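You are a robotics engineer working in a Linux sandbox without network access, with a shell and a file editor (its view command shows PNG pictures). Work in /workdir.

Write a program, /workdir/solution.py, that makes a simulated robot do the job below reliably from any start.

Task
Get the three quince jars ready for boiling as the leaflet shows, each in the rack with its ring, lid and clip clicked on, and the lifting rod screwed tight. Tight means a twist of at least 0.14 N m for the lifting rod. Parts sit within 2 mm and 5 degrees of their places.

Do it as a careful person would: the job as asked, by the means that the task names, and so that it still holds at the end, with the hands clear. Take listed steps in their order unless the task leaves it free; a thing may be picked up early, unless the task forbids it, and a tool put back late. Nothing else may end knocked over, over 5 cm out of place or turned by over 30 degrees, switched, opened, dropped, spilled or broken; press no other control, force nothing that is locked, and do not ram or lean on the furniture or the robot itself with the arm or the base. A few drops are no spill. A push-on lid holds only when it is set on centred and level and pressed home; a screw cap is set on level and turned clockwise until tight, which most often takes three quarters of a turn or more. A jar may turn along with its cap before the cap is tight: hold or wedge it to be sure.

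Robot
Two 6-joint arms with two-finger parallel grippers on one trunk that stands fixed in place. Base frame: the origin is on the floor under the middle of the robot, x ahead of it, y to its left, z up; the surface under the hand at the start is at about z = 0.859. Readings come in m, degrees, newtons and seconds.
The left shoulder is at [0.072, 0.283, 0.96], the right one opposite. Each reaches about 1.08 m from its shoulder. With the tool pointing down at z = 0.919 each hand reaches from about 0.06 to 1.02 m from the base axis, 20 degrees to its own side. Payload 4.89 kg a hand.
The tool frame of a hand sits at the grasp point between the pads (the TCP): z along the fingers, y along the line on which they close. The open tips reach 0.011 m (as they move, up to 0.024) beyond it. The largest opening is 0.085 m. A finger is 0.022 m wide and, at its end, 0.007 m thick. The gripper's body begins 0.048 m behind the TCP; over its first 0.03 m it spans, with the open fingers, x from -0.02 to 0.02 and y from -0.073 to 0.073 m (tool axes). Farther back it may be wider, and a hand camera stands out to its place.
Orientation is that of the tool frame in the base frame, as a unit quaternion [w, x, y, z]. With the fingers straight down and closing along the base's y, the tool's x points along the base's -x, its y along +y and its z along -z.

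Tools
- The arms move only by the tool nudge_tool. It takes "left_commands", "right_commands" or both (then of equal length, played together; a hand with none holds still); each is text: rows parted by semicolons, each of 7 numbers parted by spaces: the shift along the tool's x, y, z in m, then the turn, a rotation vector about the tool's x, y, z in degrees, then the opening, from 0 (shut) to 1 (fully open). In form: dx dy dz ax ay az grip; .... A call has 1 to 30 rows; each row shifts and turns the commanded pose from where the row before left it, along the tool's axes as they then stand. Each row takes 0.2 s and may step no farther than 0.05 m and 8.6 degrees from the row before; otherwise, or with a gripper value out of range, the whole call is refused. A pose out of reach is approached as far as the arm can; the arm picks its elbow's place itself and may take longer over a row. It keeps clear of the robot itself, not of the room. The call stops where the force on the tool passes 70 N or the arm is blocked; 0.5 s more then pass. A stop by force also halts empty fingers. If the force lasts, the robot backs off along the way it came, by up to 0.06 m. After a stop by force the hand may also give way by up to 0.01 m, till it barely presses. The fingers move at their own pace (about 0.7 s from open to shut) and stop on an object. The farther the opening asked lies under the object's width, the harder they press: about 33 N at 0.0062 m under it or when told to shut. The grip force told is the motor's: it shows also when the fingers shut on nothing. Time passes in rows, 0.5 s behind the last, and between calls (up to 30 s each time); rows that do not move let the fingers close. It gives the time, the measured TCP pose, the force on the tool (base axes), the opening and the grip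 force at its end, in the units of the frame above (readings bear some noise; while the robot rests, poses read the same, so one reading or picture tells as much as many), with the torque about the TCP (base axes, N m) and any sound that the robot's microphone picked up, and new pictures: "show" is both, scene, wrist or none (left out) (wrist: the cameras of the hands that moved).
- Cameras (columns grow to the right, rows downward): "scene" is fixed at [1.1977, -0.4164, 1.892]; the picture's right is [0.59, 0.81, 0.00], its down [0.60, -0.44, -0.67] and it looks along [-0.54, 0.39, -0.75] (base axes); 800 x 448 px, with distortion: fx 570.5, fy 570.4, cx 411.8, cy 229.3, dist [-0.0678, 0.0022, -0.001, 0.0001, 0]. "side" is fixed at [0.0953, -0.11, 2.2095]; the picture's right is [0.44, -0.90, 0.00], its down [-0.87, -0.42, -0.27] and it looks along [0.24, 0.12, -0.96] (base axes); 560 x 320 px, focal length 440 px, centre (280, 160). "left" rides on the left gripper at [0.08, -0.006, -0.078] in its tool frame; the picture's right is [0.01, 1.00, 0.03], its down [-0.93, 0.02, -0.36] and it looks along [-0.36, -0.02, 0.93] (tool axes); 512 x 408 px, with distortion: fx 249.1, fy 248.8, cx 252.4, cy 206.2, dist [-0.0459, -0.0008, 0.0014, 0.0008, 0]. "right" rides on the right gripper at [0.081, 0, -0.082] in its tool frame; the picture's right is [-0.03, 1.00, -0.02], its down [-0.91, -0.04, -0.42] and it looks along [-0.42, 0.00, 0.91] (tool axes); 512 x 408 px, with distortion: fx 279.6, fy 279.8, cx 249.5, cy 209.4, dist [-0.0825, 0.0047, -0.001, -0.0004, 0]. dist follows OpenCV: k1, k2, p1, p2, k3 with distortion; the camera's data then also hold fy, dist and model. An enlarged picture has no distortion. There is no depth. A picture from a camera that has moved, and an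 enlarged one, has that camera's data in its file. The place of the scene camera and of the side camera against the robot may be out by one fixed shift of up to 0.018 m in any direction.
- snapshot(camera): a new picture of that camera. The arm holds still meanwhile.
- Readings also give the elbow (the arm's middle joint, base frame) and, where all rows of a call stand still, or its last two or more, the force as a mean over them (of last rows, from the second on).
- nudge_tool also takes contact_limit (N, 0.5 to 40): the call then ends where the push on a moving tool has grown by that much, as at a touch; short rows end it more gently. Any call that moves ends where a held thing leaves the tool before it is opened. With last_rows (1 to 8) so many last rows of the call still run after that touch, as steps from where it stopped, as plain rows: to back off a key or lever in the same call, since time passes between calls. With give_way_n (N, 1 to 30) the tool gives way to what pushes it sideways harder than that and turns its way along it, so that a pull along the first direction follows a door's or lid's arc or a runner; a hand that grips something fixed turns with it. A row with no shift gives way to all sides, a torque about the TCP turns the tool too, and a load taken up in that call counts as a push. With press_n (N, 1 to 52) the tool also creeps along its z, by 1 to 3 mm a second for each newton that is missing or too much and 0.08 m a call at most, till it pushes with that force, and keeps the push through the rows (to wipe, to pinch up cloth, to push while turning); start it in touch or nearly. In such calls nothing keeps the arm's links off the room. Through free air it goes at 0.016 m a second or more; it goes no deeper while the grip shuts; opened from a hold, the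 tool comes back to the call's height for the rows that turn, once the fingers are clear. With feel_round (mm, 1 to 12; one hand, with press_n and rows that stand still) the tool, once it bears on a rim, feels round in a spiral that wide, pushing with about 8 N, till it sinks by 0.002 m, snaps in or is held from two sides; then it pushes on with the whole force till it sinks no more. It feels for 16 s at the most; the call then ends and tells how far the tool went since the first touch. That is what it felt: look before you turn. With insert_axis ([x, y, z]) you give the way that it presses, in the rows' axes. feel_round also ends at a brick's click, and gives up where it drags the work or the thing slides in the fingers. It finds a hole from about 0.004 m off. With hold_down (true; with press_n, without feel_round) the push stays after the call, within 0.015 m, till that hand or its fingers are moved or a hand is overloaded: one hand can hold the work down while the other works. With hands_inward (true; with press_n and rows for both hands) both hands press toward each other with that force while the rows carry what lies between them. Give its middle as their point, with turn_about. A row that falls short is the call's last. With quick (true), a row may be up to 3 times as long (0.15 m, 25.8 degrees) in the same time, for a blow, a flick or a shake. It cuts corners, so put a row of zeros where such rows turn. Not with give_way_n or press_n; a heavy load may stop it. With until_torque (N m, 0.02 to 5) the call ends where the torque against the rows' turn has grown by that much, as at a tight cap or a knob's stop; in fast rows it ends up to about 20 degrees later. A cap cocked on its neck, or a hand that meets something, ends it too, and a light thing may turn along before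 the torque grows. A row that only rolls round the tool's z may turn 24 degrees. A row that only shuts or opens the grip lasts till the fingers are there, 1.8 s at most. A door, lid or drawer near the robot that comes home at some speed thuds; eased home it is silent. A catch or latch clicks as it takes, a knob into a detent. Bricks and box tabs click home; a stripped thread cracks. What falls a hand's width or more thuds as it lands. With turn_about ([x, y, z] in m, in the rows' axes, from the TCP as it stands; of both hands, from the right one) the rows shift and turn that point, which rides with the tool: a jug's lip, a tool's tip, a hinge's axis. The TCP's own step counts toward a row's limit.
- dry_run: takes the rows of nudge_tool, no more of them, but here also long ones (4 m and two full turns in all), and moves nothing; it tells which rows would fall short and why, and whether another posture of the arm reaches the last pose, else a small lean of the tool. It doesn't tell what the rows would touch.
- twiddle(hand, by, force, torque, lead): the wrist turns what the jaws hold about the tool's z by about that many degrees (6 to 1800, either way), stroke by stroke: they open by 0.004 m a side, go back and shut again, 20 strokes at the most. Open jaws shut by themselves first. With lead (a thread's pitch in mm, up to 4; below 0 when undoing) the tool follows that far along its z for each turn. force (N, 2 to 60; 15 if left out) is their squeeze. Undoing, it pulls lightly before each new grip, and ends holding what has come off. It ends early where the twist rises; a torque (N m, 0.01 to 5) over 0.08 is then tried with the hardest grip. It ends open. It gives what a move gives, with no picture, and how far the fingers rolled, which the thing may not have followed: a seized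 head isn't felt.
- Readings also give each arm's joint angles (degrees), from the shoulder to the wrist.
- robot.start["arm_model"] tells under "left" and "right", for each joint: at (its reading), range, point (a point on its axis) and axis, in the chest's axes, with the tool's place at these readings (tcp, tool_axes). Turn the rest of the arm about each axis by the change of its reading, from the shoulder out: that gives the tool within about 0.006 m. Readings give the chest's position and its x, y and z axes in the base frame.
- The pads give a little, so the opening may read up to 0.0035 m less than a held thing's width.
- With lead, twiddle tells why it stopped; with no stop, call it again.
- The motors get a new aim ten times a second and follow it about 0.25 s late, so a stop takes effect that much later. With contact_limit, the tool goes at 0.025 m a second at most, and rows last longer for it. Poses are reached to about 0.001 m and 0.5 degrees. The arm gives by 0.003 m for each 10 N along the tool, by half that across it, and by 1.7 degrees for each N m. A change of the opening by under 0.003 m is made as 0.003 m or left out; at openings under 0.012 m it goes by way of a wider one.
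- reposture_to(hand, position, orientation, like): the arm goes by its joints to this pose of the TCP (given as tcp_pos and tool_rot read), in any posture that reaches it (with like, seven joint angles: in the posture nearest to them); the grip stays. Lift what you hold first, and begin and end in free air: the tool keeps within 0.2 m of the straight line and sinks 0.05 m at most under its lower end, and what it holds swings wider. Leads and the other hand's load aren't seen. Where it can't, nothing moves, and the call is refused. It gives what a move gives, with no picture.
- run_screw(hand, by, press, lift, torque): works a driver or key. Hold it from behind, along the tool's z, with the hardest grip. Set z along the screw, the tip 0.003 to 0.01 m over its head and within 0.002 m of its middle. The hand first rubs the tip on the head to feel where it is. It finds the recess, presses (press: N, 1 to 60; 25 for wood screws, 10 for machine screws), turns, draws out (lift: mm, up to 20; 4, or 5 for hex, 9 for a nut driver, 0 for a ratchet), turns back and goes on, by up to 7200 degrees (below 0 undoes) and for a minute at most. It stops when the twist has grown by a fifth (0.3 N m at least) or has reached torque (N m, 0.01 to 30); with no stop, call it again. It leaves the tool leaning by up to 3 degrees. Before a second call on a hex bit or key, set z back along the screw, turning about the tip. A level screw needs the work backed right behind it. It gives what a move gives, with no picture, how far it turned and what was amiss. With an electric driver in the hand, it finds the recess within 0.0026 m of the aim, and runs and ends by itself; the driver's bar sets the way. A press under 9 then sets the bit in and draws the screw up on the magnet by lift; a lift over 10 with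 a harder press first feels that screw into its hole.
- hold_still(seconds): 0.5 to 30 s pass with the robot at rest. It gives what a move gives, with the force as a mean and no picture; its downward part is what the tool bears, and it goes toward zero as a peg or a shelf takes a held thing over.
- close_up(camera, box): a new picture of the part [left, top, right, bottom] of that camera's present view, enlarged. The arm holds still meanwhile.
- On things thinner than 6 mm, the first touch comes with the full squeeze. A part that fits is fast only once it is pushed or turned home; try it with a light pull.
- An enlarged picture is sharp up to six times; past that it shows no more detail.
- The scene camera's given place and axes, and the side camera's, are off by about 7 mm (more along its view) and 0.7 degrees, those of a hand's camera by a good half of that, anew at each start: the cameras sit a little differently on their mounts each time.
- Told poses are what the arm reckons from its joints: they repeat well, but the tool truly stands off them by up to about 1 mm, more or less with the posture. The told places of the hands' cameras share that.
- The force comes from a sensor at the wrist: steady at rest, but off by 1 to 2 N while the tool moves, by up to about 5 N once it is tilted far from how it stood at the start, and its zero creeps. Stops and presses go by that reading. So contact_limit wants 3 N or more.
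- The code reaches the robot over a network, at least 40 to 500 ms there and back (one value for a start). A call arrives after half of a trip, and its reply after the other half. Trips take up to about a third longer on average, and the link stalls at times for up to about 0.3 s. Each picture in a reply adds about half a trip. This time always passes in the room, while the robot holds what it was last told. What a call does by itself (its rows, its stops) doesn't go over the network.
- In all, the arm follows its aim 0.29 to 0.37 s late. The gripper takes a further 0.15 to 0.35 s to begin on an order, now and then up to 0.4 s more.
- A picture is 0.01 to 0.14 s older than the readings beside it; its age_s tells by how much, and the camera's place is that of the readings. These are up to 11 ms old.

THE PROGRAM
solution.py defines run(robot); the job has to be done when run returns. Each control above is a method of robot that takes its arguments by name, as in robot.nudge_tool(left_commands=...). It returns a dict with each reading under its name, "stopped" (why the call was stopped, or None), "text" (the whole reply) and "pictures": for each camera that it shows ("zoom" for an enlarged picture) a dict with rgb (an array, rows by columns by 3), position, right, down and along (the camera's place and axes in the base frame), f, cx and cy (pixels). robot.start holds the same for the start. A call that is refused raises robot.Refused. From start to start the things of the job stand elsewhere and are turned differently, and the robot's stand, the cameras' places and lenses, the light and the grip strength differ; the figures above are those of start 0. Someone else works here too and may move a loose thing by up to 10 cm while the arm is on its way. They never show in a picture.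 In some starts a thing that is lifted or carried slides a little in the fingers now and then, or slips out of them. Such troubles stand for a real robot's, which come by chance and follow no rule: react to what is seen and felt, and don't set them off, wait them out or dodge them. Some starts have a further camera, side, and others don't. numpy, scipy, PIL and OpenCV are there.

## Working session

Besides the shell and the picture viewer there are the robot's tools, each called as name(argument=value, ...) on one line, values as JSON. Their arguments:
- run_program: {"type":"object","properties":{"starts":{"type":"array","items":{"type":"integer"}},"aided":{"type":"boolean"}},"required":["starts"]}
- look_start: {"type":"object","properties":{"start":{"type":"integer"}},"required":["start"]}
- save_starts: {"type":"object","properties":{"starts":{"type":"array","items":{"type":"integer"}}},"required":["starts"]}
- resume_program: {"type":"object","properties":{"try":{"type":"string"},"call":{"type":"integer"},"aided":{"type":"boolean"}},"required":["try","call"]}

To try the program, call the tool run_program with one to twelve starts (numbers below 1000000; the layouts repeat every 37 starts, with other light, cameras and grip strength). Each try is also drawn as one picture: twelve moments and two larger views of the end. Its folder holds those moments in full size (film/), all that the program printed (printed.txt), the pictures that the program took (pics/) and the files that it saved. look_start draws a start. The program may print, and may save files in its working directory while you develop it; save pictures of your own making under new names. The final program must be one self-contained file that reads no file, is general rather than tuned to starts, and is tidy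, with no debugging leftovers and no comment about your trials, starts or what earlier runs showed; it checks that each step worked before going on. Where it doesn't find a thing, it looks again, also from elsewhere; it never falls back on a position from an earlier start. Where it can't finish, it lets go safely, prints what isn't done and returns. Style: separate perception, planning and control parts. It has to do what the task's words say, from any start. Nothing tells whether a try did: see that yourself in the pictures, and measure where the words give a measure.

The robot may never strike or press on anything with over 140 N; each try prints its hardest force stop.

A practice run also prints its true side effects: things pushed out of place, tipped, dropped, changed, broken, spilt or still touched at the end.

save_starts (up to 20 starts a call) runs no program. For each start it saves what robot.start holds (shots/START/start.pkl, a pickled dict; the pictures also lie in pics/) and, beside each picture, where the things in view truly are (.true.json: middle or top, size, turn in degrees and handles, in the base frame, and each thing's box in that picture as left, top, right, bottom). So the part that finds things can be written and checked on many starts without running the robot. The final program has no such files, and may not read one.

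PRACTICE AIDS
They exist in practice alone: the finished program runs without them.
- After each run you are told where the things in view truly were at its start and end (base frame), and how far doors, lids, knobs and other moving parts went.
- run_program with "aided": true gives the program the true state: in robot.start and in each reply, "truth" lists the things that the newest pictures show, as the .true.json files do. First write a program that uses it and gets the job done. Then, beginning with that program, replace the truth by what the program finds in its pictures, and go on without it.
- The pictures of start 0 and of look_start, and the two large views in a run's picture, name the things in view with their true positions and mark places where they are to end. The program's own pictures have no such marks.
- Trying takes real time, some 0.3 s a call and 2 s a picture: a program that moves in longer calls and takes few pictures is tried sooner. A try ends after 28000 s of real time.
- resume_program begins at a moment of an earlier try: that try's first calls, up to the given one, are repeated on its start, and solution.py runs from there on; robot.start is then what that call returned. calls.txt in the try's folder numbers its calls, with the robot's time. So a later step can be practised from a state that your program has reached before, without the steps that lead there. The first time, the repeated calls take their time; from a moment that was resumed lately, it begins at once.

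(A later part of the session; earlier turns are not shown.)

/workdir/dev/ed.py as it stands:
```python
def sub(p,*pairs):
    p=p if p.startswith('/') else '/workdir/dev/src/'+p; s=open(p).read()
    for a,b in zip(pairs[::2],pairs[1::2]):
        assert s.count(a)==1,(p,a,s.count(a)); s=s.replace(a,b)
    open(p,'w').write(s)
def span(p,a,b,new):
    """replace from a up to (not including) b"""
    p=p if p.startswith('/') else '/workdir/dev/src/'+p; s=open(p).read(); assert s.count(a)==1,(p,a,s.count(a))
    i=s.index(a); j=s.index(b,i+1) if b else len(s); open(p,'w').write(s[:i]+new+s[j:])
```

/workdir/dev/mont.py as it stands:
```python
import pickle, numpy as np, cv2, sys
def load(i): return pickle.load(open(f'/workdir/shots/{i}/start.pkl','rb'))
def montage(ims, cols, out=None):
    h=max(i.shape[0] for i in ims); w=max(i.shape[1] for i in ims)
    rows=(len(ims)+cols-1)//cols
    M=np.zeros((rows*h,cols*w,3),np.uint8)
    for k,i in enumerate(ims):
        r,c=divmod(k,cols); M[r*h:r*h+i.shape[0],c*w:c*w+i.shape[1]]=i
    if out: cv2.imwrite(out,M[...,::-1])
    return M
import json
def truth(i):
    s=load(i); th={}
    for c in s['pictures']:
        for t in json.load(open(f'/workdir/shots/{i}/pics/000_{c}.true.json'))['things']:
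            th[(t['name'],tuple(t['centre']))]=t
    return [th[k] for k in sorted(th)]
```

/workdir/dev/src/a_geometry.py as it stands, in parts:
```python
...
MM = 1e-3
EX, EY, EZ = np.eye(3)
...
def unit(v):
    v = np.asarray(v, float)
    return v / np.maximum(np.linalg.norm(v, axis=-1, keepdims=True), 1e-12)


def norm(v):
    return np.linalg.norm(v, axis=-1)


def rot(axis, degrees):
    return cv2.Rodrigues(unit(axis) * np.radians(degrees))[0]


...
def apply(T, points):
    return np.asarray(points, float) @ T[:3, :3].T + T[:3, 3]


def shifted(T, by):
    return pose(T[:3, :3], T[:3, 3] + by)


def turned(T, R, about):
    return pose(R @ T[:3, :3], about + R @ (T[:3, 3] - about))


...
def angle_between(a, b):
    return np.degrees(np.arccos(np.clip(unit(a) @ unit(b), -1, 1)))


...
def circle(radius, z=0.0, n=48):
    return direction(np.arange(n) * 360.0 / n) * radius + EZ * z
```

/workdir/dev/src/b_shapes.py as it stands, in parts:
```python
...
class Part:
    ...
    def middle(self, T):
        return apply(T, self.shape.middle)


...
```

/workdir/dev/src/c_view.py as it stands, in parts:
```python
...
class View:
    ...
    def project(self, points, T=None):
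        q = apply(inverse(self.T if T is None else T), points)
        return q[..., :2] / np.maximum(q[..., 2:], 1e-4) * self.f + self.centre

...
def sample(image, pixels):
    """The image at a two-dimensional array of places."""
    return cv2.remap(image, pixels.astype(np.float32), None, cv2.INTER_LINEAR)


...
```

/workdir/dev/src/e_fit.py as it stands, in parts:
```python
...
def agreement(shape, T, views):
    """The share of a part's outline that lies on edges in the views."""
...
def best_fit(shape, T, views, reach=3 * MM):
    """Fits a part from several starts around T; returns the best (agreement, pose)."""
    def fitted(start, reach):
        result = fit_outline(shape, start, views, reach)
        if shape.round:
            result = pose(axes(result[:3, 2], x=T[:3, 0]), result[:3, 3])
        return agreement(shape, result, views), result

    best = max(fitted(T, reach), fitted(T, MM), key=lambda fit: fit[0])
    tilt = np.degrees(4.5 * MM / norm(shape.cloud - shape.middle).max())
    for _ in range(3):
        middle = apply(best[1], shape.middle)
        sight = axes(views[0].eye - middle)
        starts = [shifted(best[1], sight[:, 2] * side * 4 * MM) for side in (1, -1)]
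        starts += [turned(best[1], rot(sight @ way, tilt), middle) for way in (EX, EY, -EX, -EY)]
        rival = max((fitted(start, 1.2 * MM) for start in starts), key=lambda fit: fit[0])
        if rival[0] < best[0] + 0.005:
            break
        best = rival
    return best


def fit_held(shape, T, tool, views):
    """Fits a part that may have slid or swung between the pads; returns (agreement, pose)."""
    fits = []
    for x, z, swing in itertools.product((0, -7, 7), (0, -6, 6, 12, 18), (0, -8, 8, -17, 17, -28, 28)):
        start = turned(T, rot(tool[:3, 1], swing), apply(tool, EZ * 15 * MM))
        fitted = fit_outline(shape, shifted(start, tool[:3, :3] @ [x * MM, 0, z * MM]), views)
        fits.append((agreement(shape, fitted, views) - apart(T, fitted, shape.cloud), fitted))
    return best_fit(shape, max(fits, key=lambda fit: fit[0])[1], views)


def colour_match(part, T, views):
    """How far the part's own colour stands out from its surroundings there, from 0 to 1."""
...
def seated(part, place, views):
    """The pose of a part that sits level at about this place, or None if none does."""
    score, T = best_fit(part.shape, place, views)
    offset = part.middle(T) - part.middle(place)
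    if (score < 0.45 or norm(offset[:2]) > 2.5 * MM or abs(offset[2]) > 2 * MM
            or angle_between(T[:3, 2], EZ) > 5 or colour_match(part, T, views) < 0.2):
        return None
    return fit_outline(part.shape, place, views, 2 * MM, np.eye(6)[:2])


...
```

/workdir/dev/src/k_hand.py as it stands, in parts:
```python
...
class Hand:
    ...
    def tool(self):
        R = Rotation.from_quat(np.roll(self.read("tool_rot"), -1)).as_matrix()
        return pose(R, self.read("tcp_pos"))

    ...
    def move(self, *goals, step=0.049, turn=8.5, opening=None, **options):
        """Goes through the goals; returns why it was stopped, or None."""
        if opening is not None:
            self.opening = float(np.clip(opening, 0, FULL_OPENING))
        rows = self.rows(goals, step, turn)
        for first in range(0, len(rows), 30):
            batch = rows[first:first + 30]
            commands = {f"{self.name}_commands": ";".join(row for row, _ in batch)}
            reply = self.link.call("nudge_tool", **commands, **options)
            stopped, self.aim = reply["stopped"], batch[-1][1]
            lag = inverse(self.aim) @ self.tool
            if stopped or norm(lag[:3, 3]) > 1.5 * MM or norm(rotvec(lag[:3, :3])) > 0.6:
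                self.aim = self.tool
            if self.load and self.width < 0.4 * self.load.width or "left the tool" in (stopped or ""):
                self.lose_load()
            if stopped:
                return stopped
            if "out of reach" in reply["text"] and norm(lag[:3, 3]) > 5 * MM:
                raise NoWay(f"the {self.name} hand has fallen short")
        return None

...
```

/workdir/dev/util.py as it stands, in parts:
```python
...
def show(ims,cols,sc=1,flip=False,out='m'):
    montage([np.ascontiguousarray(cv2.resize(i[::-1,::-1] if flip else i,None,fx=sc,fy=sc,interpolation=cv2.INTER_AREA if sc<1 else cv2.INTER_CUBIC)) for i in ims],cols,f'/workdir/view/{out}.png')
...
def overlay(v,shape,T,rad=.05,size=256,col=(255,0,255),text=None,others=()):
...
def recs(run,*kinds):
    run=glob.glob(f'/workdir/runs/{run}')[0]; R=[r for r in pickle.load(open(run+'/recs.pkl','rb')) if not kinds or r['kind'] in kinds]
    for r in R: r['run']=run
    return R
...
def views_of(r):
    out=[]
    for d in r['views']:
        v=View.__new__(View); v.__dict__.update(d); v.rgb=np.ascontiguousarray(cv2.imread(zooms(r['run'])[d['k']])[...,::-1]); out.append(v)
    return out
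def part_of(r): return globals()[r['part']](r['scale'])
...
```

run_program(starts=[1,15,4,5,7,9,10,11], aided=true)

```text
start 1: the program ran to its end; ended at 1565 s after 801 calls; force stops 0; side effects: none; picture: runs/021_start1/film.png
truly, at the start (base frame, m): bottling rack middle [0.562, -0.021, 0.882], turned 114.0 degrees; bottling jar middle [0.526, 0.246, 0.914], turned -36.0 degrees; rubber ring middle [0.584, -0.201, 0.889], turned 176.0 degrees; glass lid middle [0.384, -0.139, 0.882], turned 103.0 degrees; bottling jar middle [0.689, 0.335, 0.914], turned -114.0 degrees; rubber ring middle [0.57, -0.284, 0.889], turned -9.0 degrees; glass lid middle [0.428, -0.243, 0.886], turned 104.0 degrees; bottling jar middle [0.585, 0.323, 0.914], turned 99.0 degrees; rubber ring middle [0.556, -0.37, 0.889], turned 175.0 degrees; glass lid middle [0.375, -0.367, 0.886], turned -80.0 degrees; spring clip middle [0.427, 0.362, 0.885], turned -28.0 degrees; spring clip middle [0.466, 0.238, 0.885], turned 119.0 degrees; spring clip middle [0.695, 0.213, 0.885], turned -94.0 degrees; lifting rod middle [0.406, 0.178, 0.886], turned 176.0 degrees; bottling rack right board middle [0.508, -0.277, 0.878], turned -97.0 degrees; bottling rack left board middle [0.554, 0.257, 0.888], turned -93.0 degrees
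truly, at the end (base frame, m): bottling rack middle [0.562, -0.021, 0.882], turned 114.0 degrees; bottling jar middle [0.605, -0.051, 0.91], turned -67.0 degrees; rubber ring middle [0.563, 0.029, 0.937], turned -160.0 degrees; glass lid middle [0.567, 0.031, 0.945], turned 178.0 degrees; bottling jar middle [0.514, -0.043, 0.91], turned -150.0 degrees; rubber ring middle [0.508, -0.044, 0.937], turned -165.0 degrees; glass lid middle [0.514, -0.042, 0.945], turned 128.0 degrees; bottling jar middle [0.568, 0.031, 0.91], turned 44.0 degrees; rubber ring middle [0.6, -0.054, 0.937], turned -151.0 degrees; glass lid middle [0.604, -0.051, 0.945], turned -41.0 degrees; spring clip middle [0.514, -0.043, 0.945], turned 114.0 degrees; spring clip middle [0.568, 0.031, 0.945], turned 114.0 degrees; spring clip middle [0.605, -0.051, 0.945], turned -66.0 degrees; lifting rod middle [0.562, -0.021, 0.955], turned 161.0 degrees; bottling rack right board middle [0.508, -0.276, 0.878], turned -97.0 degrees; bottling rack left board middle [0.554, 0.257, 0.888], turned -93.0 degrees
All three jars are closed in the rack, and the lifting rod is tight.

start 15: the program ran to its end; ended at 1621 s after 758 calls; force stops 0; side effects: none; picture: runs/021_start15/film.png
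truly, at the start (base frame, m): bottling rack middle [0.551, 0.078, 0.882], turned -95.0 degrees; bottling jar middle [0.413, 0.406, 0.914], turned 33.0 degrees; rubber ring middle [0.564, -0.104, 0.89], turned 5.0 degrees; glass lid middle [0.426, -0.085, 0.887], turned -85.0 degrees; bottling jar middle [0.554, 0.445, 0.914], turned 81.0 degrees; rubber ring middle [0.57, -0.195, 0.89], turned -173.0 degrees; glass lid middle [0.388, -0.219, 0.887], turned -64.0 degrees; bottling jar middle [0.487, 0.381, 0.914], turned -150.0 degrees; rubber ring middle [0.576, -0.286, 0.89], turned -2.0 degrees; glass lid middle [0.484, -0.297, 0.887], turned -41.0 degrees; spring clip middle [0.64, 0.392, 0.884], turned 25.0 degrees; spring clip middle [0.365, 0.465, 0.885], turned -11.0 degrees; spring clip middle [0.601, 0.271, 0.901], turned -153.0 degrees; lifting rod middle [0.539, 0.254, 0.948], turned -136.0 degrees; bottling rack right board middle [0.502, -0.197, 0.878], turned -88.0 degrees; bottling rack left board middle [0.491, 0.363, 0.888], turned -86.0 degrees
truly, at the end (base frame, m): bottling rack middle [0.551, 0.078, 0.882], turned -96.0 degrees; bottling jar middle [0.529, 0.126, 0.91], turned -2.0 degrees; rubber ring middle [0.61, 0.072, 0.938], turned -4.0 degrees; glass lid middle [0.604, 0.072, 0.946], turned -96.0 degrees; bottling jar middle [0.52, 0.035, 0.91], turned 60.0 degrees; rubber ring middle [0.527, 0.034, 0.938], turned -8.0 degrees; glass lid middle [0.529, 0.126, 0.946], turned -55.0 degrees; bottling jar middle [0.604, 0.072, 0.91], turned -126.0 degrees; rubber ring middle [0.536, 0.126, 0.938], turned -3.0 degrees; glass lid middle [0.52, 0.035, 0.946], turned -8.0 degrees; spring clip middle [0.52, 0.035, 0.946], turned 84.0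 degrees; spring clip middle [0.529, 0.126, 0.946], turned 84.0 degrees; spring clip middle [0.604, 0.072, 0.946], turned 85.0 degrees; lifting rod middle [0.551, 0.078, 0.956], turned 178.0 degrees; bottling rack left board middle [0.491, 0.363, 0.888], turned -86.0 degrees; juice glass middle [0.6, 0.558, 0.909], turned 66.0 degrees
truly, parts that move: fondue fork drawer slides from 0 (shut) to 361 (open) mm: 0 at the start, 0 to 0 on the way, 0 at the end; linen drawer slides from 0 (shut) to 361 (open) mm: 0 at the start, 0 to 0 on the way, 0 at the end
All three jars are closed in the rack, and the lifting rod is tight.

start 4: the program ran to its end; ended at 1565 s after 950 calls; force stops 0; side effects: none; picture: runs/021_start4/film.png
truly, at the start (base frame, m): bottling rack middle [0.62, -0.051, 0.874], turned -108.0 degrees; bottling jar middle [0.591, 0.307, 0.906], turned -15.0 degrees; rubber ring middle [0.695, -0.248, 0.882], turned 161.0 degrees; glass lid middle [0.614, -0.199, 0.879], turned -144.0 degrees; bottling jar middle [0.669, 0.289, 0.906], turned 50.0 degrees; rubber ring middle [0.692, -0.342, 0.882], turned 11.0 degrees; glass lid middle [0.564, -0.365, 0.879], turned -125.0 degrees; bottling jar middle [0.595, 0.191, 0.906], turned -70.0 degrees; rubber ring middle [0.688, -0.431, 0.882], turned 177.0 degrees; glass lid middle [0.493, -0.421, 0.879], turned 82.0 degrees; spring clip middle [0.724, 0.271, 0.877], turned -100.0 degrees; spring clip middle [0.692, 0.197, 0.877], turned -74.0 degrees; spring clip middle [0.792, 0.237, 0.877], turned -89.0 degrees; lifting rod middle [0.55, 0.134, 0.877], turned 90.0 degrees; bottling rack right board middle [0.626, -0.335, 0.871], turned -93.0 degrees; bottling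 rack left board middle [0.684, 0.205, 0.88], turned -85.0 degrees
truly, at the end (base frame, m): bottling rack middle [0.62, -0.051, 0.874], turned -108.0 degrees; bottling jar middle [0.61, 0.0, 0.902], turned -78.0 degrees; rubber ring middle [0.585, -0.089, 0.929], turned -18.0 degrees; glass lid middle [0.61, 0.0, 0.937], turned 159.0 degrees; bottling jar middle [0.67, -0.069, 0.902], turned 22.0 degrees; rubber ring middle [0.675, -0.071, 0.929], turned -18.0 degrees; glass lid middle [0.67, -0.069, 0.937], turned -118.0 degrees; bottling jar middle [0.58, -0.087, 0.902], turned -59.0 degrees; rubber ring middle [0.611, -0.006, 0.929], turned -81.0 degrees; glass lid middle [0.58, -0.087, 0.937], turned 118.0 degrees; spring clip middle [0.724, 0.271, 0.877], turned -100.0 degrees; spring clip middle [0.692, 0.197, 0.877], turned -74.0 degrees; spring clip middle [0.792, 0.237, 0.877], turned -89.0 degrees; lifting rod middle [0.55, 0.134, 0.877], turned 90.0 degrees; bottling rack right board middle [0.626, -0.335, 0.871], turned -93.0 degrees
Trying again: the lid does not sit right.
Trying again: the lid does not sit right.
Trying again: the lid does not sit right.
Trying again: the lid does not sit right.
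Trying again: the lid does not sit right.
Trying again: the lid does not sit right.
Trying again: the lid does not sit right.
Trying again: the lid does not sit right.
Giving up: too many tries have failed.
Not fitted: lid, clip, clip, clip, rod

start 5: the program ran to its end; ended at 2223 s after 966 calls; force stops 0; side effects: none; picture: runs/021_start5/film.png
truly, at the start (base frame, m): bottling rack middle [0.606, 0.054, 0.875], turned 4.0 degrees; bottling jar middle [0.668, 0.415, 0.906], turned 1.0 degrees; rubber ring middle [0.746, -0.092, 0.883], turned 5.0 degrees; glass lid middle [0.647, -0.098, 0.88], turned -136.0 degrees; bottling jar middle [0.692, 0.534, 0.886], turned -178.0 degrees; rubber ring middle [0.749, -0.177, 0.883], turned -178.0 degrees; glass lid middle [0.653, -0.169, 0.88], turned -88.0 degrees; bottling jar middle [0.792, 0.372, 0.906], turned 115.0 degrees; rubber ring middle [0.754, -0.265, 0.883], turned 175.0 degrees; glass lid middle [0.548, -0.201, 0.88], turned 142.0 degrees; spring clip middle [0.814, 0.294, 0.878], turned 119.0 degrees; spring clip middle [0.574, 0.247, 0.878], turned -167.0 degrees; spring clip middle [0.806, 0.196, 0.866], turned -149.0 degrees; lifting rod middle [0.615, 0.454, 0.878], turned 78.0 degrees; bottling rack right board middle [0.68, -0.181, 0.871], turned -89.0 degrees; bottling rack left board middle [0.688, 0.35, 0.88], turned -85.0 degrees
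truly, at the end (base frame, m): bottling rack middle [0.606, 0.054, 0.875], turned 4.0 degrees; bottling jar middle [0.603, 0.105, 0.902], turned -5.0 degrees; rubber ring middle [0.564, 0.03, 0.929], turned 93.0 degrees; glass lid middle [0.564, 0.025, 0.937], turned -121.0 degrees; bottling jar middle [0.653, 0.032, 0.902], turned 161.0 degrees; rubber ring middle [0.653, 0.038, 0.929], turned 95.0 degrees; glass lid middle [0.653, 0.033, 0.937], turned -74.0 degrees; bottling jar middle [0.564, 0.025, 0.902], turned 75.0 degrees; rubber ring middle [0.602, 0.111, 0.929], turned 94.0 degrees; glass lid middle [0.603, 0.105, 0.937], turned 146.0 degrees; spring clip middle [0.564, 0.025, 0.937], turned 4.0 degrees; spring clip middle [0.653, 0.032, 0.937], turned 5.0 degrees; spring clip middle [0.603, 0.105, 0.937], turned 4.0 degrees; lifting rod middle [0.606, 0.054, 0.947], turned 140.0 degrees
truly, parts that move: fondue fork drawer slides from 0 (shut) to 361 (open) mm: 0 at the start, 0 to 0 on the way, 0 at the end
Trying again: the jar is no longer where it was.
Trying again: the clip slipped out of the fingers.
All three jars are closed in the rack, and the lifting rod is tight.

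start 7: the program ran to its end; ended at 1873 s after 866 calls; force stops 0; side effects: none; picture: runs/021_start7/film.png
truly, at the start (base frame, m): bottling rack middle [0.59, 0.076, 0.879], turned 129.0 degrees; bottling jar middle [0.497, 0.39, 0.912], turned 151.0 degrees; rubber ring middle [0.662, -0.093, 0.884], turned -34.0 degrees; glass lid middle [0.512, -0.071, 0.882], turned -38.0 degrees; bottling jar middle [0.604, 0.395, 0.912], turned -59.0 degrees; rubber ring middle [0.662, -0.187, 0.884], turned 169.0 degrees; glass lid middle [0.546, -0.254, 0.882], turned 20.0 degrees; bottling jar middle [0.608, 0.471, 0.912], turned 89.0 degrees; rubber ring middle [0.659, -0.278, 0.884], turned 179.0 degrees; glass lid middle [0.471, -0.212, 0.882], turned -72.0 degrees; spring clip middle [0.799, 0.288, 0.87], turned 102.0 degrees; spring clip middle [0.46, 0.32, 0.882], turned 74.0 degrees; spring clip middle [0.626, 0.326, 0.882], turned -11.0 degrees; lifting rod middle [0.54, 0.272, 0.882], turned -30.0 degrees; bottling rack right board middle [0.593, -0.18, 0.873], turned -92.0 degrees; hazelnut cup middle [0.771, -0.395, 0.901], turned -121.0 degrees
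truly, at the end (base frame, m): bottling rack middle [0.591, 0.076, 0.879], turned 129.0 degrees; bottling jar middle [0.582, 0.131, 0.908], turned 120.0 degrees; rubber ring middle [0.577, 0.126, 0.937], turned -132.0 degrees; glass lid middle [0.547, 0.041, 0.946], turned -35.0 degrees; bottling jar middle [0.643, 0.055, 0.908], turned -126.0 degrees; rubber ring middle [0.639, 0.051, 0.937], turned -140.0 degrees; glass lid middle [0.643, 0.055, 0.946], turned 49.0 degrees; bottling jar middle [0.548, 0.041, 0.908], turned 48.0 degrees; rubber ring middle [0.543, 0.037, 0.937], turned -141.0 degrees; glass lid middle [0.581, 0.13, 0.946], turned 102.0 degrees; spring clip middle [0.582, 0.131, 0.945], turned 129.0 degrees; spring clip middle [0.548, 0.041, 0.945], turned -51.0 degrees; spring clip middle [0.643, 0.055, 0.945], turned -51.0 degrees; lifting rod middle [0.591, 0.076, 0.956], turned 26.0 degrees; bottling rack left board middle [0.607, 0.36, 0.885], turned -101.0 degrees
truly, parts that move: fondue fork drawer slides from 0 (shut) to 361 (open) mm: 0 at the start, 0 to 0 on the way, 0 at the end
Trying again: the ring does not sit right.
Trying again: the rod could not be reached.
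All three jars are closed in the rack, and the lifting rod is tight.

start 9: the program ran to its end; ended at 1608 s after 790 calls; force stops 0; side effects: none; picture: runs/021_start9/film.png
truly, at the start (base frame, m): bottling rack middle [0.513, 0.101, 0.877], turned -101.0 degrees; bottling jar middle [0.645, 0.491, 0.909], turned 55.0 degrees; rubber ring middle [0.585, -0.098, 0.884], turned 4.0 degrees; glass lid middle [0.384, -0.25, 0.881], turned 75.0 degrees; bottling jar middle [0.461, 0.428, 0.909], turned -159.0 degrees; rubber ring middle [0.586, -0.19, 0.884], turned 162.0 degrees; glass lid middle [0.483, -0.181, 0.881], turned 122.0 degrees; bottling jar middle [0.711, 0.404, 0.909], turned -10.0 degrees; rubber ring middle [0.586, -0.276, 0.884], turned 177.0 degrees; glass lid middle [0.48, -0.279, 0.881], turned 142.0 degrees; spring clip middle [0.41, 0.248, 0.868], turned -125.0 degrees; spring clip middle [0.693, 0.275, 0.894], turned 24.0 degrees; spring clip middle [0.533, 0.272, 0.88], turned -50.0 degrees; lifting rod middle [0.622, 0.415, 0.886], turned -51.0 degrees; hazelnut cup middle [0.674, -0.399, 0.9], turned -126.0 degrees; bottling rack right board middle [0.522, -0.184, 0.873], turned -92.0 degrees
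truly, at the end (base frame, m): bottling rack middle [0.513, 0.101, 0.877], turned -101.0 degrees; bottling jar middle [0.495, 0.152, 0.905], turned 24.0 degrees; rubber ring middle [0.572, 0.09, 0.933], turned -10.0 degrees; glass lid middle [0.566, 0.091, 0.941], turned 110.0 degrees; bottling jar middle [0.566, 0.091, 0.905], turned 165.0 degrees; rubber ring middle [0.501, 0.15, 0.933], turned -12.0 degrees; glass lid middle [0.478, 0.06, 0.941], turned 141.0 degrees; bottling jar middle [0.479, 0.061, 0.905], turned -66.0 degrees; rubber ring middle [0.485, 0.06, 0.933], turned -11.0 degrees; glass lid middle [0.496, 0.153, 0.941], turned -173.0 degrees; spring clip middle [0.495, 0.152, 0.941], turned 79.0 degrees; spring clip middle [0.566, 0.091, 0.941], turned -101.0 degrees; spring clip middle [0.479, 0.061, 0.941], turned 79.0 degrees; lifting rod middle [0.513, 0.101, 0.951], turned 146.0 degrees; bottling rack left board middle [0.583, 0.376, 0.882], turned -83.0 degrees; hazelnut cup middle [0.674, -0.399, 0.9], turned -126.0 degrees
Trying again: the lid is no longer where it was.
All three jars are closed in the rack, and the lifting rod is tight.

start 10: the program ran to its end; ended at 1758 s after 867 calls; force stops 0; side effects: none; picture: runs/021_start10/film.png
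truly, at the start (base frame, m): bottling rack middle [0.591, 0.058, 0.869], turned -63.0 degrees; bottling jar middle [0.622, 0.388, 0.902], turned -10.0 degrees; rubber ring middle [0.709, -0.127, 0.876], turned 17.0 degrees; glass lid middle [0.607, -0.141, 0.873], turned 169.0 degrees; bottling jar middle [0.695, 0.41, 0.902], turned 134.0 degrees; rubber ring middle [0.727, -0.219, 0.876], turned 30.0 degrees; glass lid middle [0.546, -0.246, 0.873], turned -135.0 degrees; bottling jar middle [0.617, 0.294, 0.902], turned 9.0 degrees; rubber ring middle [0.748, -0.304, 0.876], turned -165.0 degrees; glass lid middle [0.651, -0.26, 0.873], turned -87.0 degrees; spring clip middle [0.503, 0.294, 0.872], turned 100.0 degrees; spring clip middle [0.802, 0.213, 0.87], turned 45.0 degrees; spring clip middle [0.543, 0.4, 0.872], turned -135.0 degrees; lifting rod middle [0.74, 0.333, 0.876], turned 48.0 degrees; bottling rack right board middle [0.663, -0.228, 0.864], turned -77.0 degrees; bottling rack left board middle [0.636, 0.311, 0.875], turned -85.0 degrees
truly, at the end (base frame, m): bottling rack middle [0.591, 0.058, 0.869], turned -63.0 degrees; bottling jar middle [0.589, 0.002, 0.898], turned -83.0 degrees; rubber ring middle [0.594, 0.005, 0.927], turned 27.0 degrees; glass lid middle [0.544, 0.088, 0.936], turned 173.0 degrees; bottling jar middle [0.545, 0.089, 0.898], turned 96.0 degrees; rubber ring middle [0.55, 0.091, 0.927], turned 27.0 degrees; glass lid middle [0.641, 0.083, 0.936], turned -133.0 degrees; bottling jar middle [0.641, 0.083, 0.898], turned -11.0 degrees; rubber ring middle [0.646, 0.086, 0.927], turned 27.0 degrees; glass lid middle [0.589, 0.003, 0.936], turned -44.0 degrees; spring clip middle [0.641, 0.083, 0.935], turned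 117.0 degrees; spring clip middle [0.589, 0.002, 0.935], turned 117.0 degrees; spring clip middle [0.545, 0.089, 0.935], turned 117.0 degrees; lifting rod middle [0.591, 0.058, 0.946], turned 42.0 degrees; bottling rack left board middle [0.636, 0.311, 0.875], turned -85.0 degrees
Trying again: the jar does not sit right.
Trying again: the lid is no longer where it was.
All three jars are closed in the rack, and the lifting rod is tight.

start 11: the program ran to its end; ended at 1708 s after 826 calls; force stops 0; side effects: none; picture: runs/021_start11/film.png
truly, at the start (base frame, m): bottling rack middle [0.729, -0.001, 0.866], turned -87.0 degrees; bottling jar middle [0.633, 0.363, 0.899], turned -43.0 degrees; rubber ring middle [0.759, -0.17, 0.872], turned 13.0 degrees; glass lid middle [0.646, -0.151, 0.87], turned -13.0 degrees; bottling jar middle [0.728, 0.404, 0.899], turned 14.0 degrees; rubber ring middle [0.76, -0.262, 0.872], turned 165.0 degrees; glass lid middle [0.627, -0.299, 0.87], turned -65.0 degrees; bottling jar middle [0.791, 0.09, 0.882], turned 8.0 degrees; rubber ring middle [0.75, -0.359, 0.872], turned 180.0 degrees; glass lid middle [0.604, -0.375, 0.87], turned -94.0 degrees; spring clip middle [0.735, 0.284, 0.869], turned 66.0 degrees; spring clip middle [0.843, 0.372, 0.869], turned 84.0 degrees; spring clip middle [0.85, 0.148, 0.869], turned -69.0 degrees; lifting rod middle [0.643, 0.175, 0.869], turned -92.0 degrees; bottling rack right board middle [0.688, -0.258, 0.861], turned -93.0 degrees; bottling rack left board middle [0.723, 0.277, 0.872], turned -101.0 degrees
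truly, at the end (base frame, m): bottling rack middle [0.729, -0.001, 0.866], turned -87.0 degrees; bottling jar middle [0.705, -0.05, 0.895], turned -91.0 degrees; rubber ring middle [0.79, -0.002, 0.924], turned -28.0 degrees; glass lid middle [0.704, -0.05, 0.932], turned -10.0 degrees; bottling jar middle [0.785, 0.001, 0.895], turned -23.0 degrees; rubber ring middle [0.706, 0.045, 0.924], turned 3.0 degrees; glass lid middle [0.784, 0.002, 0.932], turned -68.0 degrees; bottling jar middle [0.7, 0.045, 0.895], turned 124.0 degrees; rubber ring middle [0.71, -0.05, 0.924], turned 4.0 degrees; glass lid middle [0.7, 0.045, 0.932], turned -51.0 degrees; spring clip middle [0.705, -0.05, 0.932], turned 92.0 degrees; spring clip middle [0.785, 0.001, 0.932], turned 92.0 degrees; spring clip middle [0.7, 0.045, 0.932], turned 93.0 degrees; lifting rod middle [0.729, -0.001, 0.943], turned -35.0 degrees
Trying again: the rod is no longer where it was.
All three jars are closed in the rack, and the lifting rod is tight.
```

```bash
cd /workdir && cp -r dev/src dev/old/src021; grep -H "SEATED.*False" runs/021*/log.txt | sed 's/runs.021_//;s/.log.txt:== SEATED//;s/ at \[[^]]*\]//' | cut -c1-170; grep -h "SEATED lid" runs/021_start4/log.txt | head -2 | cut -c1-170; cat dev/v.py; python3 - <<'E'
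import sys; sys.path.insert(0,'/workdir/dev')
from util import *
ims=[]
for r in recs('021_start4','seated')[7:10]:
    p=part_of(r)
    for v in views_of(r): ims+= [overlay(v,p.shape,r['T'],.045,300,others=[(p.shape,r['place'],(0,255,255))],text=str(r['n']))]
show(ims,4)
E
```

```text
start10 jar False free 0.74 [0.5, -0.3, -0.2] 0deg col 0.09 | place tilt 0 yaw -108 ERR [-0.2, 0.5, 0.5] true tilt 0 yaw -8
start4 lid False free 0.64 [-0.5, -0.1, -0.3] 0deg col 0.10 | place tilt 0 yaw 12 ERR [0.7, -0.3, 0.7] true tilt 0 yaw -133
start4 lid False free 0.66 [0.7, -0.2, -0.2] 0deg col 0.08 | place tilt 0 yaw -3 ERR [-0.4, -0.4, 0.5] true tilt 0 yaw -137
start4 lid False free 0.65 [-0.5, -0.0, -0.2] 0deg col 0.11 | place tilt 0 yaw -18 ERR [0.6, -0.6, 0.5] true tilt 0 yaw -110
start4 lid False free 0.64 [-0.2, -0.3, -0.2] 1deg col 0.17 | place tilt 0 yaw -138 ERR [-0.3, -0.3, 0.5] true tilt 0 yaw -111
start4 lid False free 0.65 [-0.5, -0.4, -0.3] 1deg col 0.13 | place tilt 0 yaw 162 ERR [0.7, 0.6, 0.7] true tilt 0 yaw -130
start4 lid False free 0.65 [0.3, -0.3, -0.3] 1deg col 0.02 | place tilt 0 yaw 147 ERR [-0.2, -0.3, 0.6] true tilt 0 yaw -164
start4 lid False free 0.65 [-0.0, 0.0, -0.4] 1deg col 0.08 | place tilt 0 yaw 27 ERR [-0.3, -0.4, 0.7] true tilt 0 yaw 177
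start4 lid False free 0.66 [0.4, -0.0, -0.3] 1deg col 0.11 | place tilt 0 yaw 162 ERR [-0.4, -0.5, 0.5] true tilt 0 yaw 159
start7 ring False free 0.54 [0.2, -0.0, 0.3] 8deg col 0.00 | place tilt 0 yaw 119 ERR [3.1, 5.8, -5.3] true tilt 16 yaw -159
== SEATED lid True free 0.65 [0.1, 0.2, -0.0] 1deg col 0.98 | place at [0.669, -0.069, 0.938] tilt 0 yaw -38 ERR [-0.5, 0.1, 0.7] true tilt 0 yaw -118
== SEATED lid True free 0.67 [-0.3, -0.0, -0.2] 1deg col 0.84 | place at [0.581, -0.087, 0.937] tilt 0 yaw -143 ERR [0.9, 0.1, 0.4] true tilt 0 yaw 118
import sys; sys.path.insert(0,'/workdir/dev')
from util import *
# v.py run kinds from to [scale] [cols]: views with fitted outline
run,kinds,a,b=sys.argv[1],sys.argv[2].split(','),int(sys.argv[3]),int(sys.argv[4]); ims=[]
for r in recs(run,*kinds):
    if a<=r['n']<=b:
        for v in views_of(r):
            im=v.rgb.copy()
            if 'part' in r:
                for q in v.project(seen_outline(part_of(r).shape,r['T'],v)[0]): cv2.circle(im,(int(round(q[0])),int(round(q[1]))),1,(255,0,255),-1)
            im=np.ascontiguousarray(im[::-1,::-1]); cv2.putText(im,f"{r['kind']} {v.n}",(4,22),0,.7,(255,255,0),2); ims.append(im)
show(ims,int(sys.argv[6]) if len(sys.argv)>6 else 4,float(sys.argv[5]) if len(sys.argv)>5 else .6); print(len(ims))
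```

View /workdir/view/m.png

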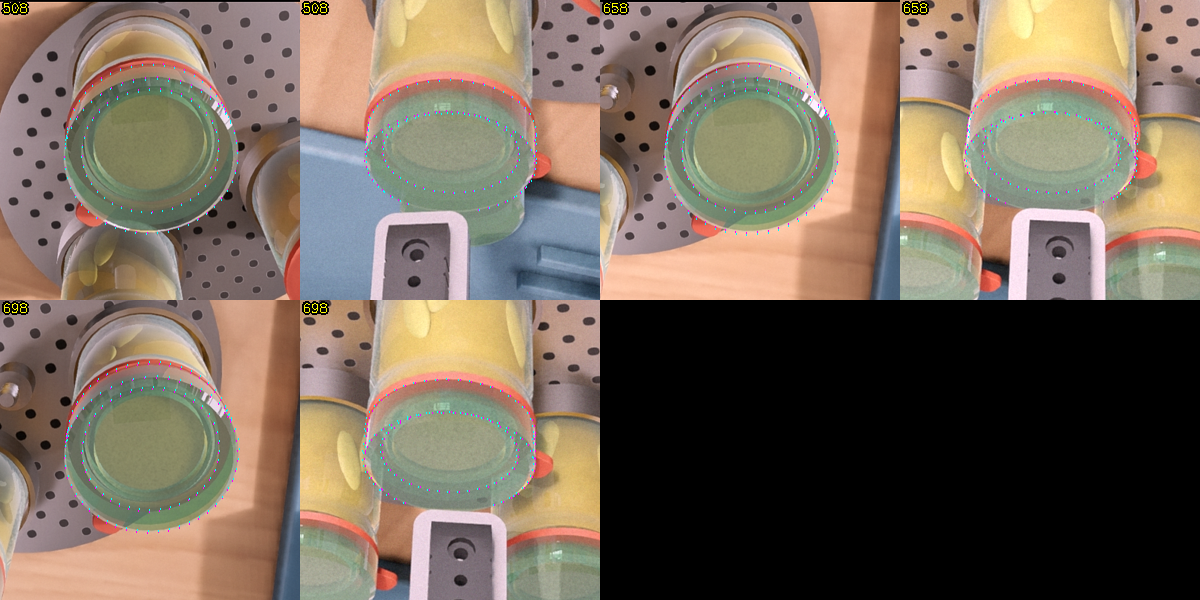

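```bash
cd /workdir && cat > dev/t_col.py <<'E'
import sys; sys.path.insert(0,'/workdir/dev')
from util import *
import collections
D=collections.defaultdict(list)
def cm(part,T,view,q):
    sw=apply(T,part.swatch)
    a,b=(np.log(sample(view.rgb, view.project(P)[None])[0] + 20.0) @ part.tint for P in (sw, sw.mean(0) + circle(0.042, n=24)))
    return np.median(a)-np.percentile(b,q)
for run in sorted(glob.glob('/workdir/runs/02[01]_*')):
    for r in recs(run.split('/')[-1],'seated'):
        p=part_of(r); V=views_of(r); t=r['true']
        ok=t['tilt']<4
        D[p.name,ok].append([max(cm(p,r['T'],v,q) for v in V) for q in (50,30)]+[agreement(p.shape,r['T'],V)])
        nxt={'jar':ring,'ring':lid}.get(p.name)
        if nxt and ok:
            q=nxt(r['scale']); T=shifted(r['place'],EZ*(q.seat-p.seat)); s,T2=best_fit(q.shape,T,V)
            D[q.name,'absent'].append([max(cm(q,T2,v,k) for v in V) for k in (50,30)]+[s])
for k,v in sorted(D.items(),key=str): print(k,len(v),np.round(np.percentile(v,[0,10,50,90,100],axis=0).T,2).tolist())
E
python3 dev/t_col.py
```

```text
('jar', True) 49 [[0.69, 1.17, 1.96, 2.61, 3.34], [0.98, 1.35, 2.01, 2.85, 3.49], [0.69, 0.7, 0.74, 0.77, 0.79]]
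('lid', 'absent') 45 [[0.31, 0.82, 1.83, 2.54, 3.17], [0.73, 1.03, 1.88, 2.69, 3.31], [0.52, 0.56, 0.6, 0.63, 0.65]]
('lid', True) 52 [[0.79, 1.13, 1.51, 1.84, 2.21], [1.11, 1.38, 1.61, 1.93, 2.27], [0.64, 0.65, 0.7, 0.73, 0.75]]
('ring', 'absent') 49 [[-0.65, -0.37, -0.13, 0.37, 0.64], [-0.41, -0.23, 0.05, 0.65, 0.77], [0.49, 0.51, 0.55, 0.58, 0.6]]
('ring', False) 1 [[0.5, 0.5, 0.5, 0.5, 0.5], [0.54, 0.54, 0.54, 0.54, 0.54], [0.54, 0.54, 0.54, 0.54, 0.54]]
('ring', True) 45 [[0.86, 0.97, 1.42, 1.89, 2.62], [0.91, 1.17, 1.54, 2.08, 2.65], [0.66, 0.7, 0.74, 0.77, 0.79]]
```

```bash
cd /workdir && n=$(grep -n "SEATED ring False" runs/021_start7/log.txt | cut -d: -f1); sed -n "$((n-48)),$((n+0))p" runs/021_start7/log.txt | grep -v 'close_up\|^--' | sed 's/nudge_tool //;s/_commands//;s/\[[0-9]*s\] //;s/ at \[[^]]*\]//;s/, /,/g;s/M=\[[^]]*\]//' | cut -c1-170;  n=$(grep -n "could not be reached" runs/021_start7/log.txt | cut -d: -f1); sed -n "$((n-14)),$((n+30))p" runs/021_start7/log.txt | grep -v 'close_up\|^--' | sed 's/nudge_tool //;s/_commands//;s/\[[0-9]*s\] //;s/ at \[[^]]*\]//;s/, /,/g;s/M=\[[^]]*\]//' | cut -c1-170 | grep -v 'w=0.085'
```

```text
== grip cost 2.0 placing True w 11 open 17 lean 0 roll 170 room 2.2
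#394 t=712.6 {'right': 17} p=[0.6251,-0.2766,1.0009] F=[-0.2,0.6,0.1]  w=0.0177 ff=0.0
#395 t=715.7 {'right': 3,'contact_limit': 4} p=[0.6248,-0.2767,0.9455] F=[-0.2,0.5,0.4]  w=0.0177 ff=0.2
== confirm [0.5,-0.2,0.0]
#397 t=718.3 {'right': 3,'contact_limit': 4} p=[0.6248,-0.2767,0.9178] F=[-0.3,1.3,0.7]  w=0.0177 ff=0.0
#398 t=719.4 {'right': 1} p=[0.6253,-0.2775,0.9179] F=[0.2,1.0,0.5]  w=0.0177 ff=0.0
#399 t=720.6 {'right': 1} p=[0.6254,-0.2776,0.918] F=[0.3,0.8,0.3]  w=0.0177 ff=0.1
#400 t=723.7 {'right': 17,'contact_limit': 3} p=[0.6257,-0.277,0.9068] F=[-0.4,1.0,1.3]  w=0.0177 ff=0.2 STOP: stopped in row 11 (right hand): the force on the tool chang
#401 t=725.4 {'right': 1} p=[0.6258,-0.277,0.9069] F=[-0.2,1.3,1.7]  w=0.0112 ff=36.2
#402 t=727.8 {'right': 7} p=[0.6254,-0.2771,1.0137] F=[0.1,1.0,-0.1]  w=0.0112 ff=36.1
#403 t=733.0 {'right': 18} p=[0.5133,0.0218,1.0158] F=[-0.7,0.2,0.3]  w=0.0112 ff=35.7
#406 t=737.6 {'left': 14} p=[0.5314,0.1971,1.1631] F=[-0.7,1.2,0.6]  w=0.0853 ff=0.0
== held score 0.61 [0.32,0.84] d [3.2,-0.4,-4.2] [0.1,-0.8,-5.5] tilt 1 yaw 125 ERR [0.1,5.5,4.7] true tilt 1 yaw -159
#409 t=743.5 {'right': 1} p=[0.5085,0.024,1.0155] F=[-0.1,0.4,0.8]  w=0.0112 ff=35.7
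#410 t=746.2 {'right': 3,'contact_limit': 4} p=[0.5082,0.0238,0.9713] F=[0.2,0.9,0.8]  w=0.0112 ff=36.0
#413 t=748.6 {'left': 3} p=[0.5334,0.1983,1.1233] F=[-1.2,1.4,0.7]  w=0.0853 ff=0.0
== held score 0.62 [0.36,0.83] d [-0.9,-0.1,0.3] [-0.0,-0.1,0.0] tilt 0 yaw 119 ERR [-0.9,6.0,4.4] true tilt 0 yaw -165
#416 t=754.9 {'right': 1} p=[0.5081,0.0236,0.9693] F=[-0.4,0.8,0.8]  w=0.0112 ff=35.7
#417 t=756.1 {'right': 1} p=[0.5092,0.0235,0.9689] F=[-1.9,1.0,2.3]  w=0.0112 ff=35.7
#418 t=757.4 {'right': 1} p=[0.5089,0.0235,0.9687] F=[-1.5,1.0,2.9]  w=0.0112 ff=35.8
#419 t=758.5 {'right': 1} p=[0.5086,0.0233,0.9688] F=[-0.4,1.7,3.4]  w=0.0112 ff=36.1
#420 t=761.7 {'right': 10,'contact_limit': 4} p=[0.5078,0.0233,0.9561] F=[-0.4,1.2,1.3]  w=0.0112 ff=35.3 STOP: stopped in row 10 (right hand): the force on the tool chan
== lowered,high by 0.5
#421 t=763.2 {'right': 1} p=[0.5085,0.0227,0.9562] F=[-0.2,1.4,0.8]  w=0.0187 ff=0.1
#422 t=765.2 {'right': 5} p=[0.5083,0.0239,1.0135] F=[-0.3,1.1,0.0]  w=0.0187 ff=0.0
#423 t=767.1 {'right': 1} p=[0.5084,0.0239,1.0134] F=[-0.1,0.6,0.4]  w=0.0853 ff=0.1
== SEATED ring False free 0.54 [0.2,-0.0,0.3] 8deg col 0.00 | place tilt 0 yaw 119 ERR [3.1,5.8,-5.3] true tilt 16 yaw -159
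== seen rod score 0.69 [0.63,0.63,0.61,0.64,0.66] col 1.00 tilt 92 yaw 70 ERR [0.3,1.0,-1.0] true tilt 92 yaw -32
== grip cost 2.1 placing False w 10 open 26 lean 0 roll 66 room 5.9
#794 t=1575.8 {'left': 6} p=[0.5487,0.2939,0.9998] F=[-0.4,1.5,-1.4]  w=0.0265 ff=0.1
#795 t=1579.0 {'left': 3,'contact_limit': 4} p=[0.5488,0.2941,0.942] F=[0.1,1.2,-0.3]  w=0.0265 ff=0.1
== confirm [-0.0,-0.1,0.0]
#797 t=1581.2 {'left': 3,'contact_limit': 4} p=[0.5481,0.2934,0.929] F=[-1.0,2.3,1.4]  w=0.026 ff=0.1 STOP: stopped in row 2 (left hand): the force on the tool changed by
#798 t=1582.9 {'left': 4} p=[0.5486,0.2936,0.9689] F=[0.1,1.9,-1.1]  w=0.0265 ff=0.1
!! SETBACK the rod could not be reached
#799 t=1584.7 {'left': 4} p=[0.5487,0.2939,1.0123] F=[0.0,1.8,-1.4]  w=0.0265 ff=0.0
== rod 3 call 799 cpu 226
== inspect left rod [0.5393,0.2729,0.881]
== seen rod score 0.69 [0.63,0.63,0.61,0.71,0.61] col 1.00 tilt 92 yaw 69 ERR [-0.1,0.6,-0.9] true tilt 92 yaw -32
== grip cost 2.6 placing False w 10 open 26 lean 22 roll 82 room 2.9
#811 t=1617.2 {'left': 3} p=[0.5105,0.2056,1.0026] F=[0.1,2.3,-1.4]  w=0.026 ff=0.1
#812 t=1621.0 {'left': 4,'contact_limit': 4} p=[0.52,0.2298,0.9377] F=[0.4,1.5,-1.2]  w=0.026 ff=0.0
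== confirm [0.5,1.2,0.0]
#814 t=1623.5 {'left': 3,'contact_limit': 4} p=[0.5253,0.2407,0.9117] F=[0.9,1.7,-1.5]  w=0.026 ff=0.0
#815 t=1624.7 {'left': 1} p=[0.525,0.2407,0.9117] F=[0.8,2.0,-1.0]  w=0.026 ff=0.0
#816 t=1626.8 {'left': 6,'contact_limit': 4} p=[0.5267,0.2443,0.9013] F=[0.3,1.6,-0.7]  w=0.026 ff=0.2
#817 t=1628.8 {'left': 1} p=[0.5267,0.2441,0.9019] F=[0.0,2.7,2.3]  w=0.0096 ff=35.8
#818 t=1631.7 {'left': 10} p=[0.5269,0.2447,1.0653] F=[0.5,2.9,-2.8]  w=0.0096 ff=35.9
== handover [0.5905,0.2764,1.1038] [0.0,-0.5732,-0.8194] True
#819 t=1635.8 {'left': 11} p=[0.5906,0.2761,1.1024] F=[-1.9,1.3,-0.2]  w=0.0096 ff=36.1
#820 t=1640.3 {'right': 17} p=[0.5423,0.1898,1.1864] F=[2.9,1.3,1.1]  w=0.0848 ff=0.1
```

```bash
cd /workdir && python3 - <<'E'
import sys; sys.path.insert(0,'/workdir/dev')
from util import *
ims=[]
for r in recs('021_start7','held'):
  if 400<r['n']<420:
    p=part_of(r); V=views_of(r); Tt=shifted(r['T'],r['true']['centre']-p.middle(r['T']))
    s,T2=best_fit(p.shape,Tt,V); print(r['n'],s,[agreement(p.shape,T2,[v]) for v in V],(p.middle(T2)-r['true']['centre'])/MM,[ (v.T[:3,3]-v.told[:3,3])/MM for v in V])
    for v in V: ims+= [overlay(v,p.shape,r['T'],.05,300,others=[(p.shape,Tt,(0,255,255))],text=str(r['n']))]
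show(ims,4)
E
grep -A12 '^#403 ' runs/021_start7/log.txt | cut -c1-120
```

```text
408 0.7565045027838558 [np.float64(0.6501237631051657), np.float64(0.7793365657752598)] [ 1.462 -0.865  0.503] [array([-3.922, -1.927, -5.939]), array([-2.047, -2.9  ,  1.355])]
415 0.7473867571954452 [np.float64(0.6096738656465331), np.float64(0.8022558943895555)] [ 0.099 -0.155  0.14 ] [array([-4.012, -1.569, -5.985]), array([-2.307, -3.115,  0.925])]
#403 [714s] t=733.0 nudge_tool {'right_commands': 18} p=[0.5133, 0.0218, 1.0158] F=[-0.7, 0.2, 0.3] M=[-0.04, -0.09, 0.0
#404 [715s] t=None close_up {'camera': 'right', 'box': [0, 0, 474, 378]}
#405 [716s] t=None close_up {'camera': 'right', 'box': [74, 56, 382, 302]}
#406 [721s] t=737.6 nudge_tool {'left_commands': 14} p=[0.5314, 0.1971, 1.1631] F=[-0.7, 1.2, 0.6] M=[-0.09, -0.09, 0.08
#407 [721s] t=None close_up {'camera': 'left', 'box': [201, 40, 392, 193]}
#408 [722s] t=None close_up {'camera': 'left', 'box': [209, 161, 307, 239]}
-- rack 404 [-0.1, 0.1, -0.1]
-- rack 407 [-0.3, -0.4, 0.2]
== held score 0.61 [0.32, 0.84] d [3.2, -0.4, -4.2] [0.1, -0.8, -5.5] at [0.545, 0.04, 0.997] tilt 1 yaw 125 ERR [0.1, 5
#409 [732s] t=743.5 nudge_tool {'right_commands': 1} p=[0.5085, 0.024, 1.0155] F=[-0.1, 0.4, 0.8] M=[-0.06, 0.01, 0.01] 
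#410 [735s] t=746.2 nudge_tool {'right_commands': 3, 'contact_limit': 4} p=[0.5082, 0.0238, 0.9713] F=[0.2, 0.9, 0.8] M=
#411 [736s] t=None close_up {'camera': 'right', 'box': [0, 0, 512, 408]}
#412 [737s] t=None close_up {'camera': 'right', 'box': [61, 48, 384, 305]}
```

View /workdir/view/m.png

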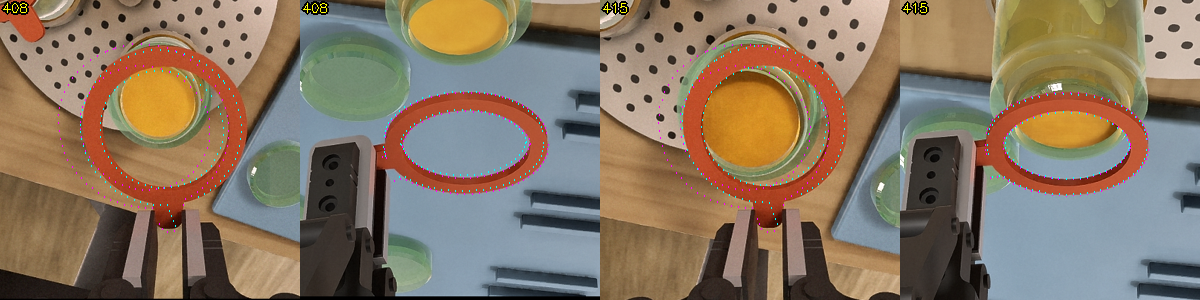

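```bash
cd /workdir && cat > /tmp/e.py <<'E'
import sys; sys.path.insert(0,'dev')
from ed import *
sub('e_fit.py','''        starts = [shifted(best[1], sight[:, 2] * side * 4 * MM) for side in (1, -1)]
''','''        starts = [shifted(best[1], unit(view.eye - middle) * side * by * MM)
                  for view, by in ((views[0], 4), (views[-1], 6)) for side in (1, -1)]
''','''    fits = []
    for x, z, swing in itertools.product((0, -7, 7), (0, -6, 6, 12, 18), (0, -8, 8, -17, 17, -28, 28)):
        start = turned(T, rot(tool[:3, 1], swing), apply(tool, EZ * 15 * MM))
''','''    slides = itertools.product((0, -7, 7), (0, -6, 6, 12, 18), (0, -8, 8, -17, 17, -28, 28), (0,))
    twists = itertools.product((0,), (0, 6), (0, -12, 12), (-8, 8))
    fits = []
    for x, z, swing, twist in (*slides, *twists):
        start = turned(T, rot(tool[:3, 1], swing) @ rot(tool[:3, 2], twist), apply(tool, EZ * 15 * MM))
''','''or angle_between(T[:3, 2], EZ) > 5 or colour_match(part, T, views) < 0.2):''','''or angle_between(T[:3, 2], EZ) > 5
            or all(colour_match(part, T, [view]) < 0.5 for view in views)):''')
E
python3 /tmp/e.py; cat > dev/t_held.py <<'E'
import sys; sys.path.insert(0,'/workdir/dev')
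from util import *
# refit the held records whose error was large
import collections
D=collections.defaultdict(list)
for run in sorted(sum((glob.glob('/workdir/runs/'+a) for a in sys.argv[1:]),[])):
    for r in recs(run.split('/')[-1],'held'):
        p=part_of(r); e=norm(p.middle(r['T'])-r['true']['centre'])/MM; D[p.name].append(e)
        if e>2.5:
            V=views_of(r); s,T=fit_held(p.shape,r['T0'],r['tool'],V)
            print(run[-11:],r['n'],p.name,len(V),f"{r['score']:.2f} {e:.1f} -> {s:.2f}",np.round((p.middle(T)-r['true']['centre'])/MM,1),np.round([agreement(p.shape,T,[v]) for v in V],2))
for k,v in D.items(): print(k,len(v),np.percentile(v,[50,90,100]).round(1))
E
python3 dev/t_held.py '021_*'
```

```text
/021_start1 771 rod 2 0.69 4.7 -> 0.70 [-0.5 -0.  -4.5] [0.66 0.63]
021_start10 801 rod 4 0.56 13.5 -> 0.56 [-0.2  8.5 10.5] [0.4  0.45 0.41 0.58]
021_start10 819 rod 4 0.54 12.8 -> 0.54 [-0.3  8.7  9.4] [0.36 0.45 0.41 0.56]
/021_start7 408 ring 2 0.61 7.2 -> 0.80 [0.6 0.6 0.5] [0.69 0.82]
/021_start7 415 ring 2 0.62 7.5 -> 0.78 [-0.1  0.6  0.9] [0.81 0.65]
/021_start9 751 rod 4 0.62 3.0 -> 0.62 [ 0.7  2.5 -1.4] [0.58 0.46 0.56 0.53]
jar 52 [0.9 1.5 1.7]
ring 50 [1.  1.4 7.5]
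lid 62 [0.6 1.  1.5]
clip 61 [0.8 1.3 1.8]
rod 25 [ 1.   4.  13.5]
```

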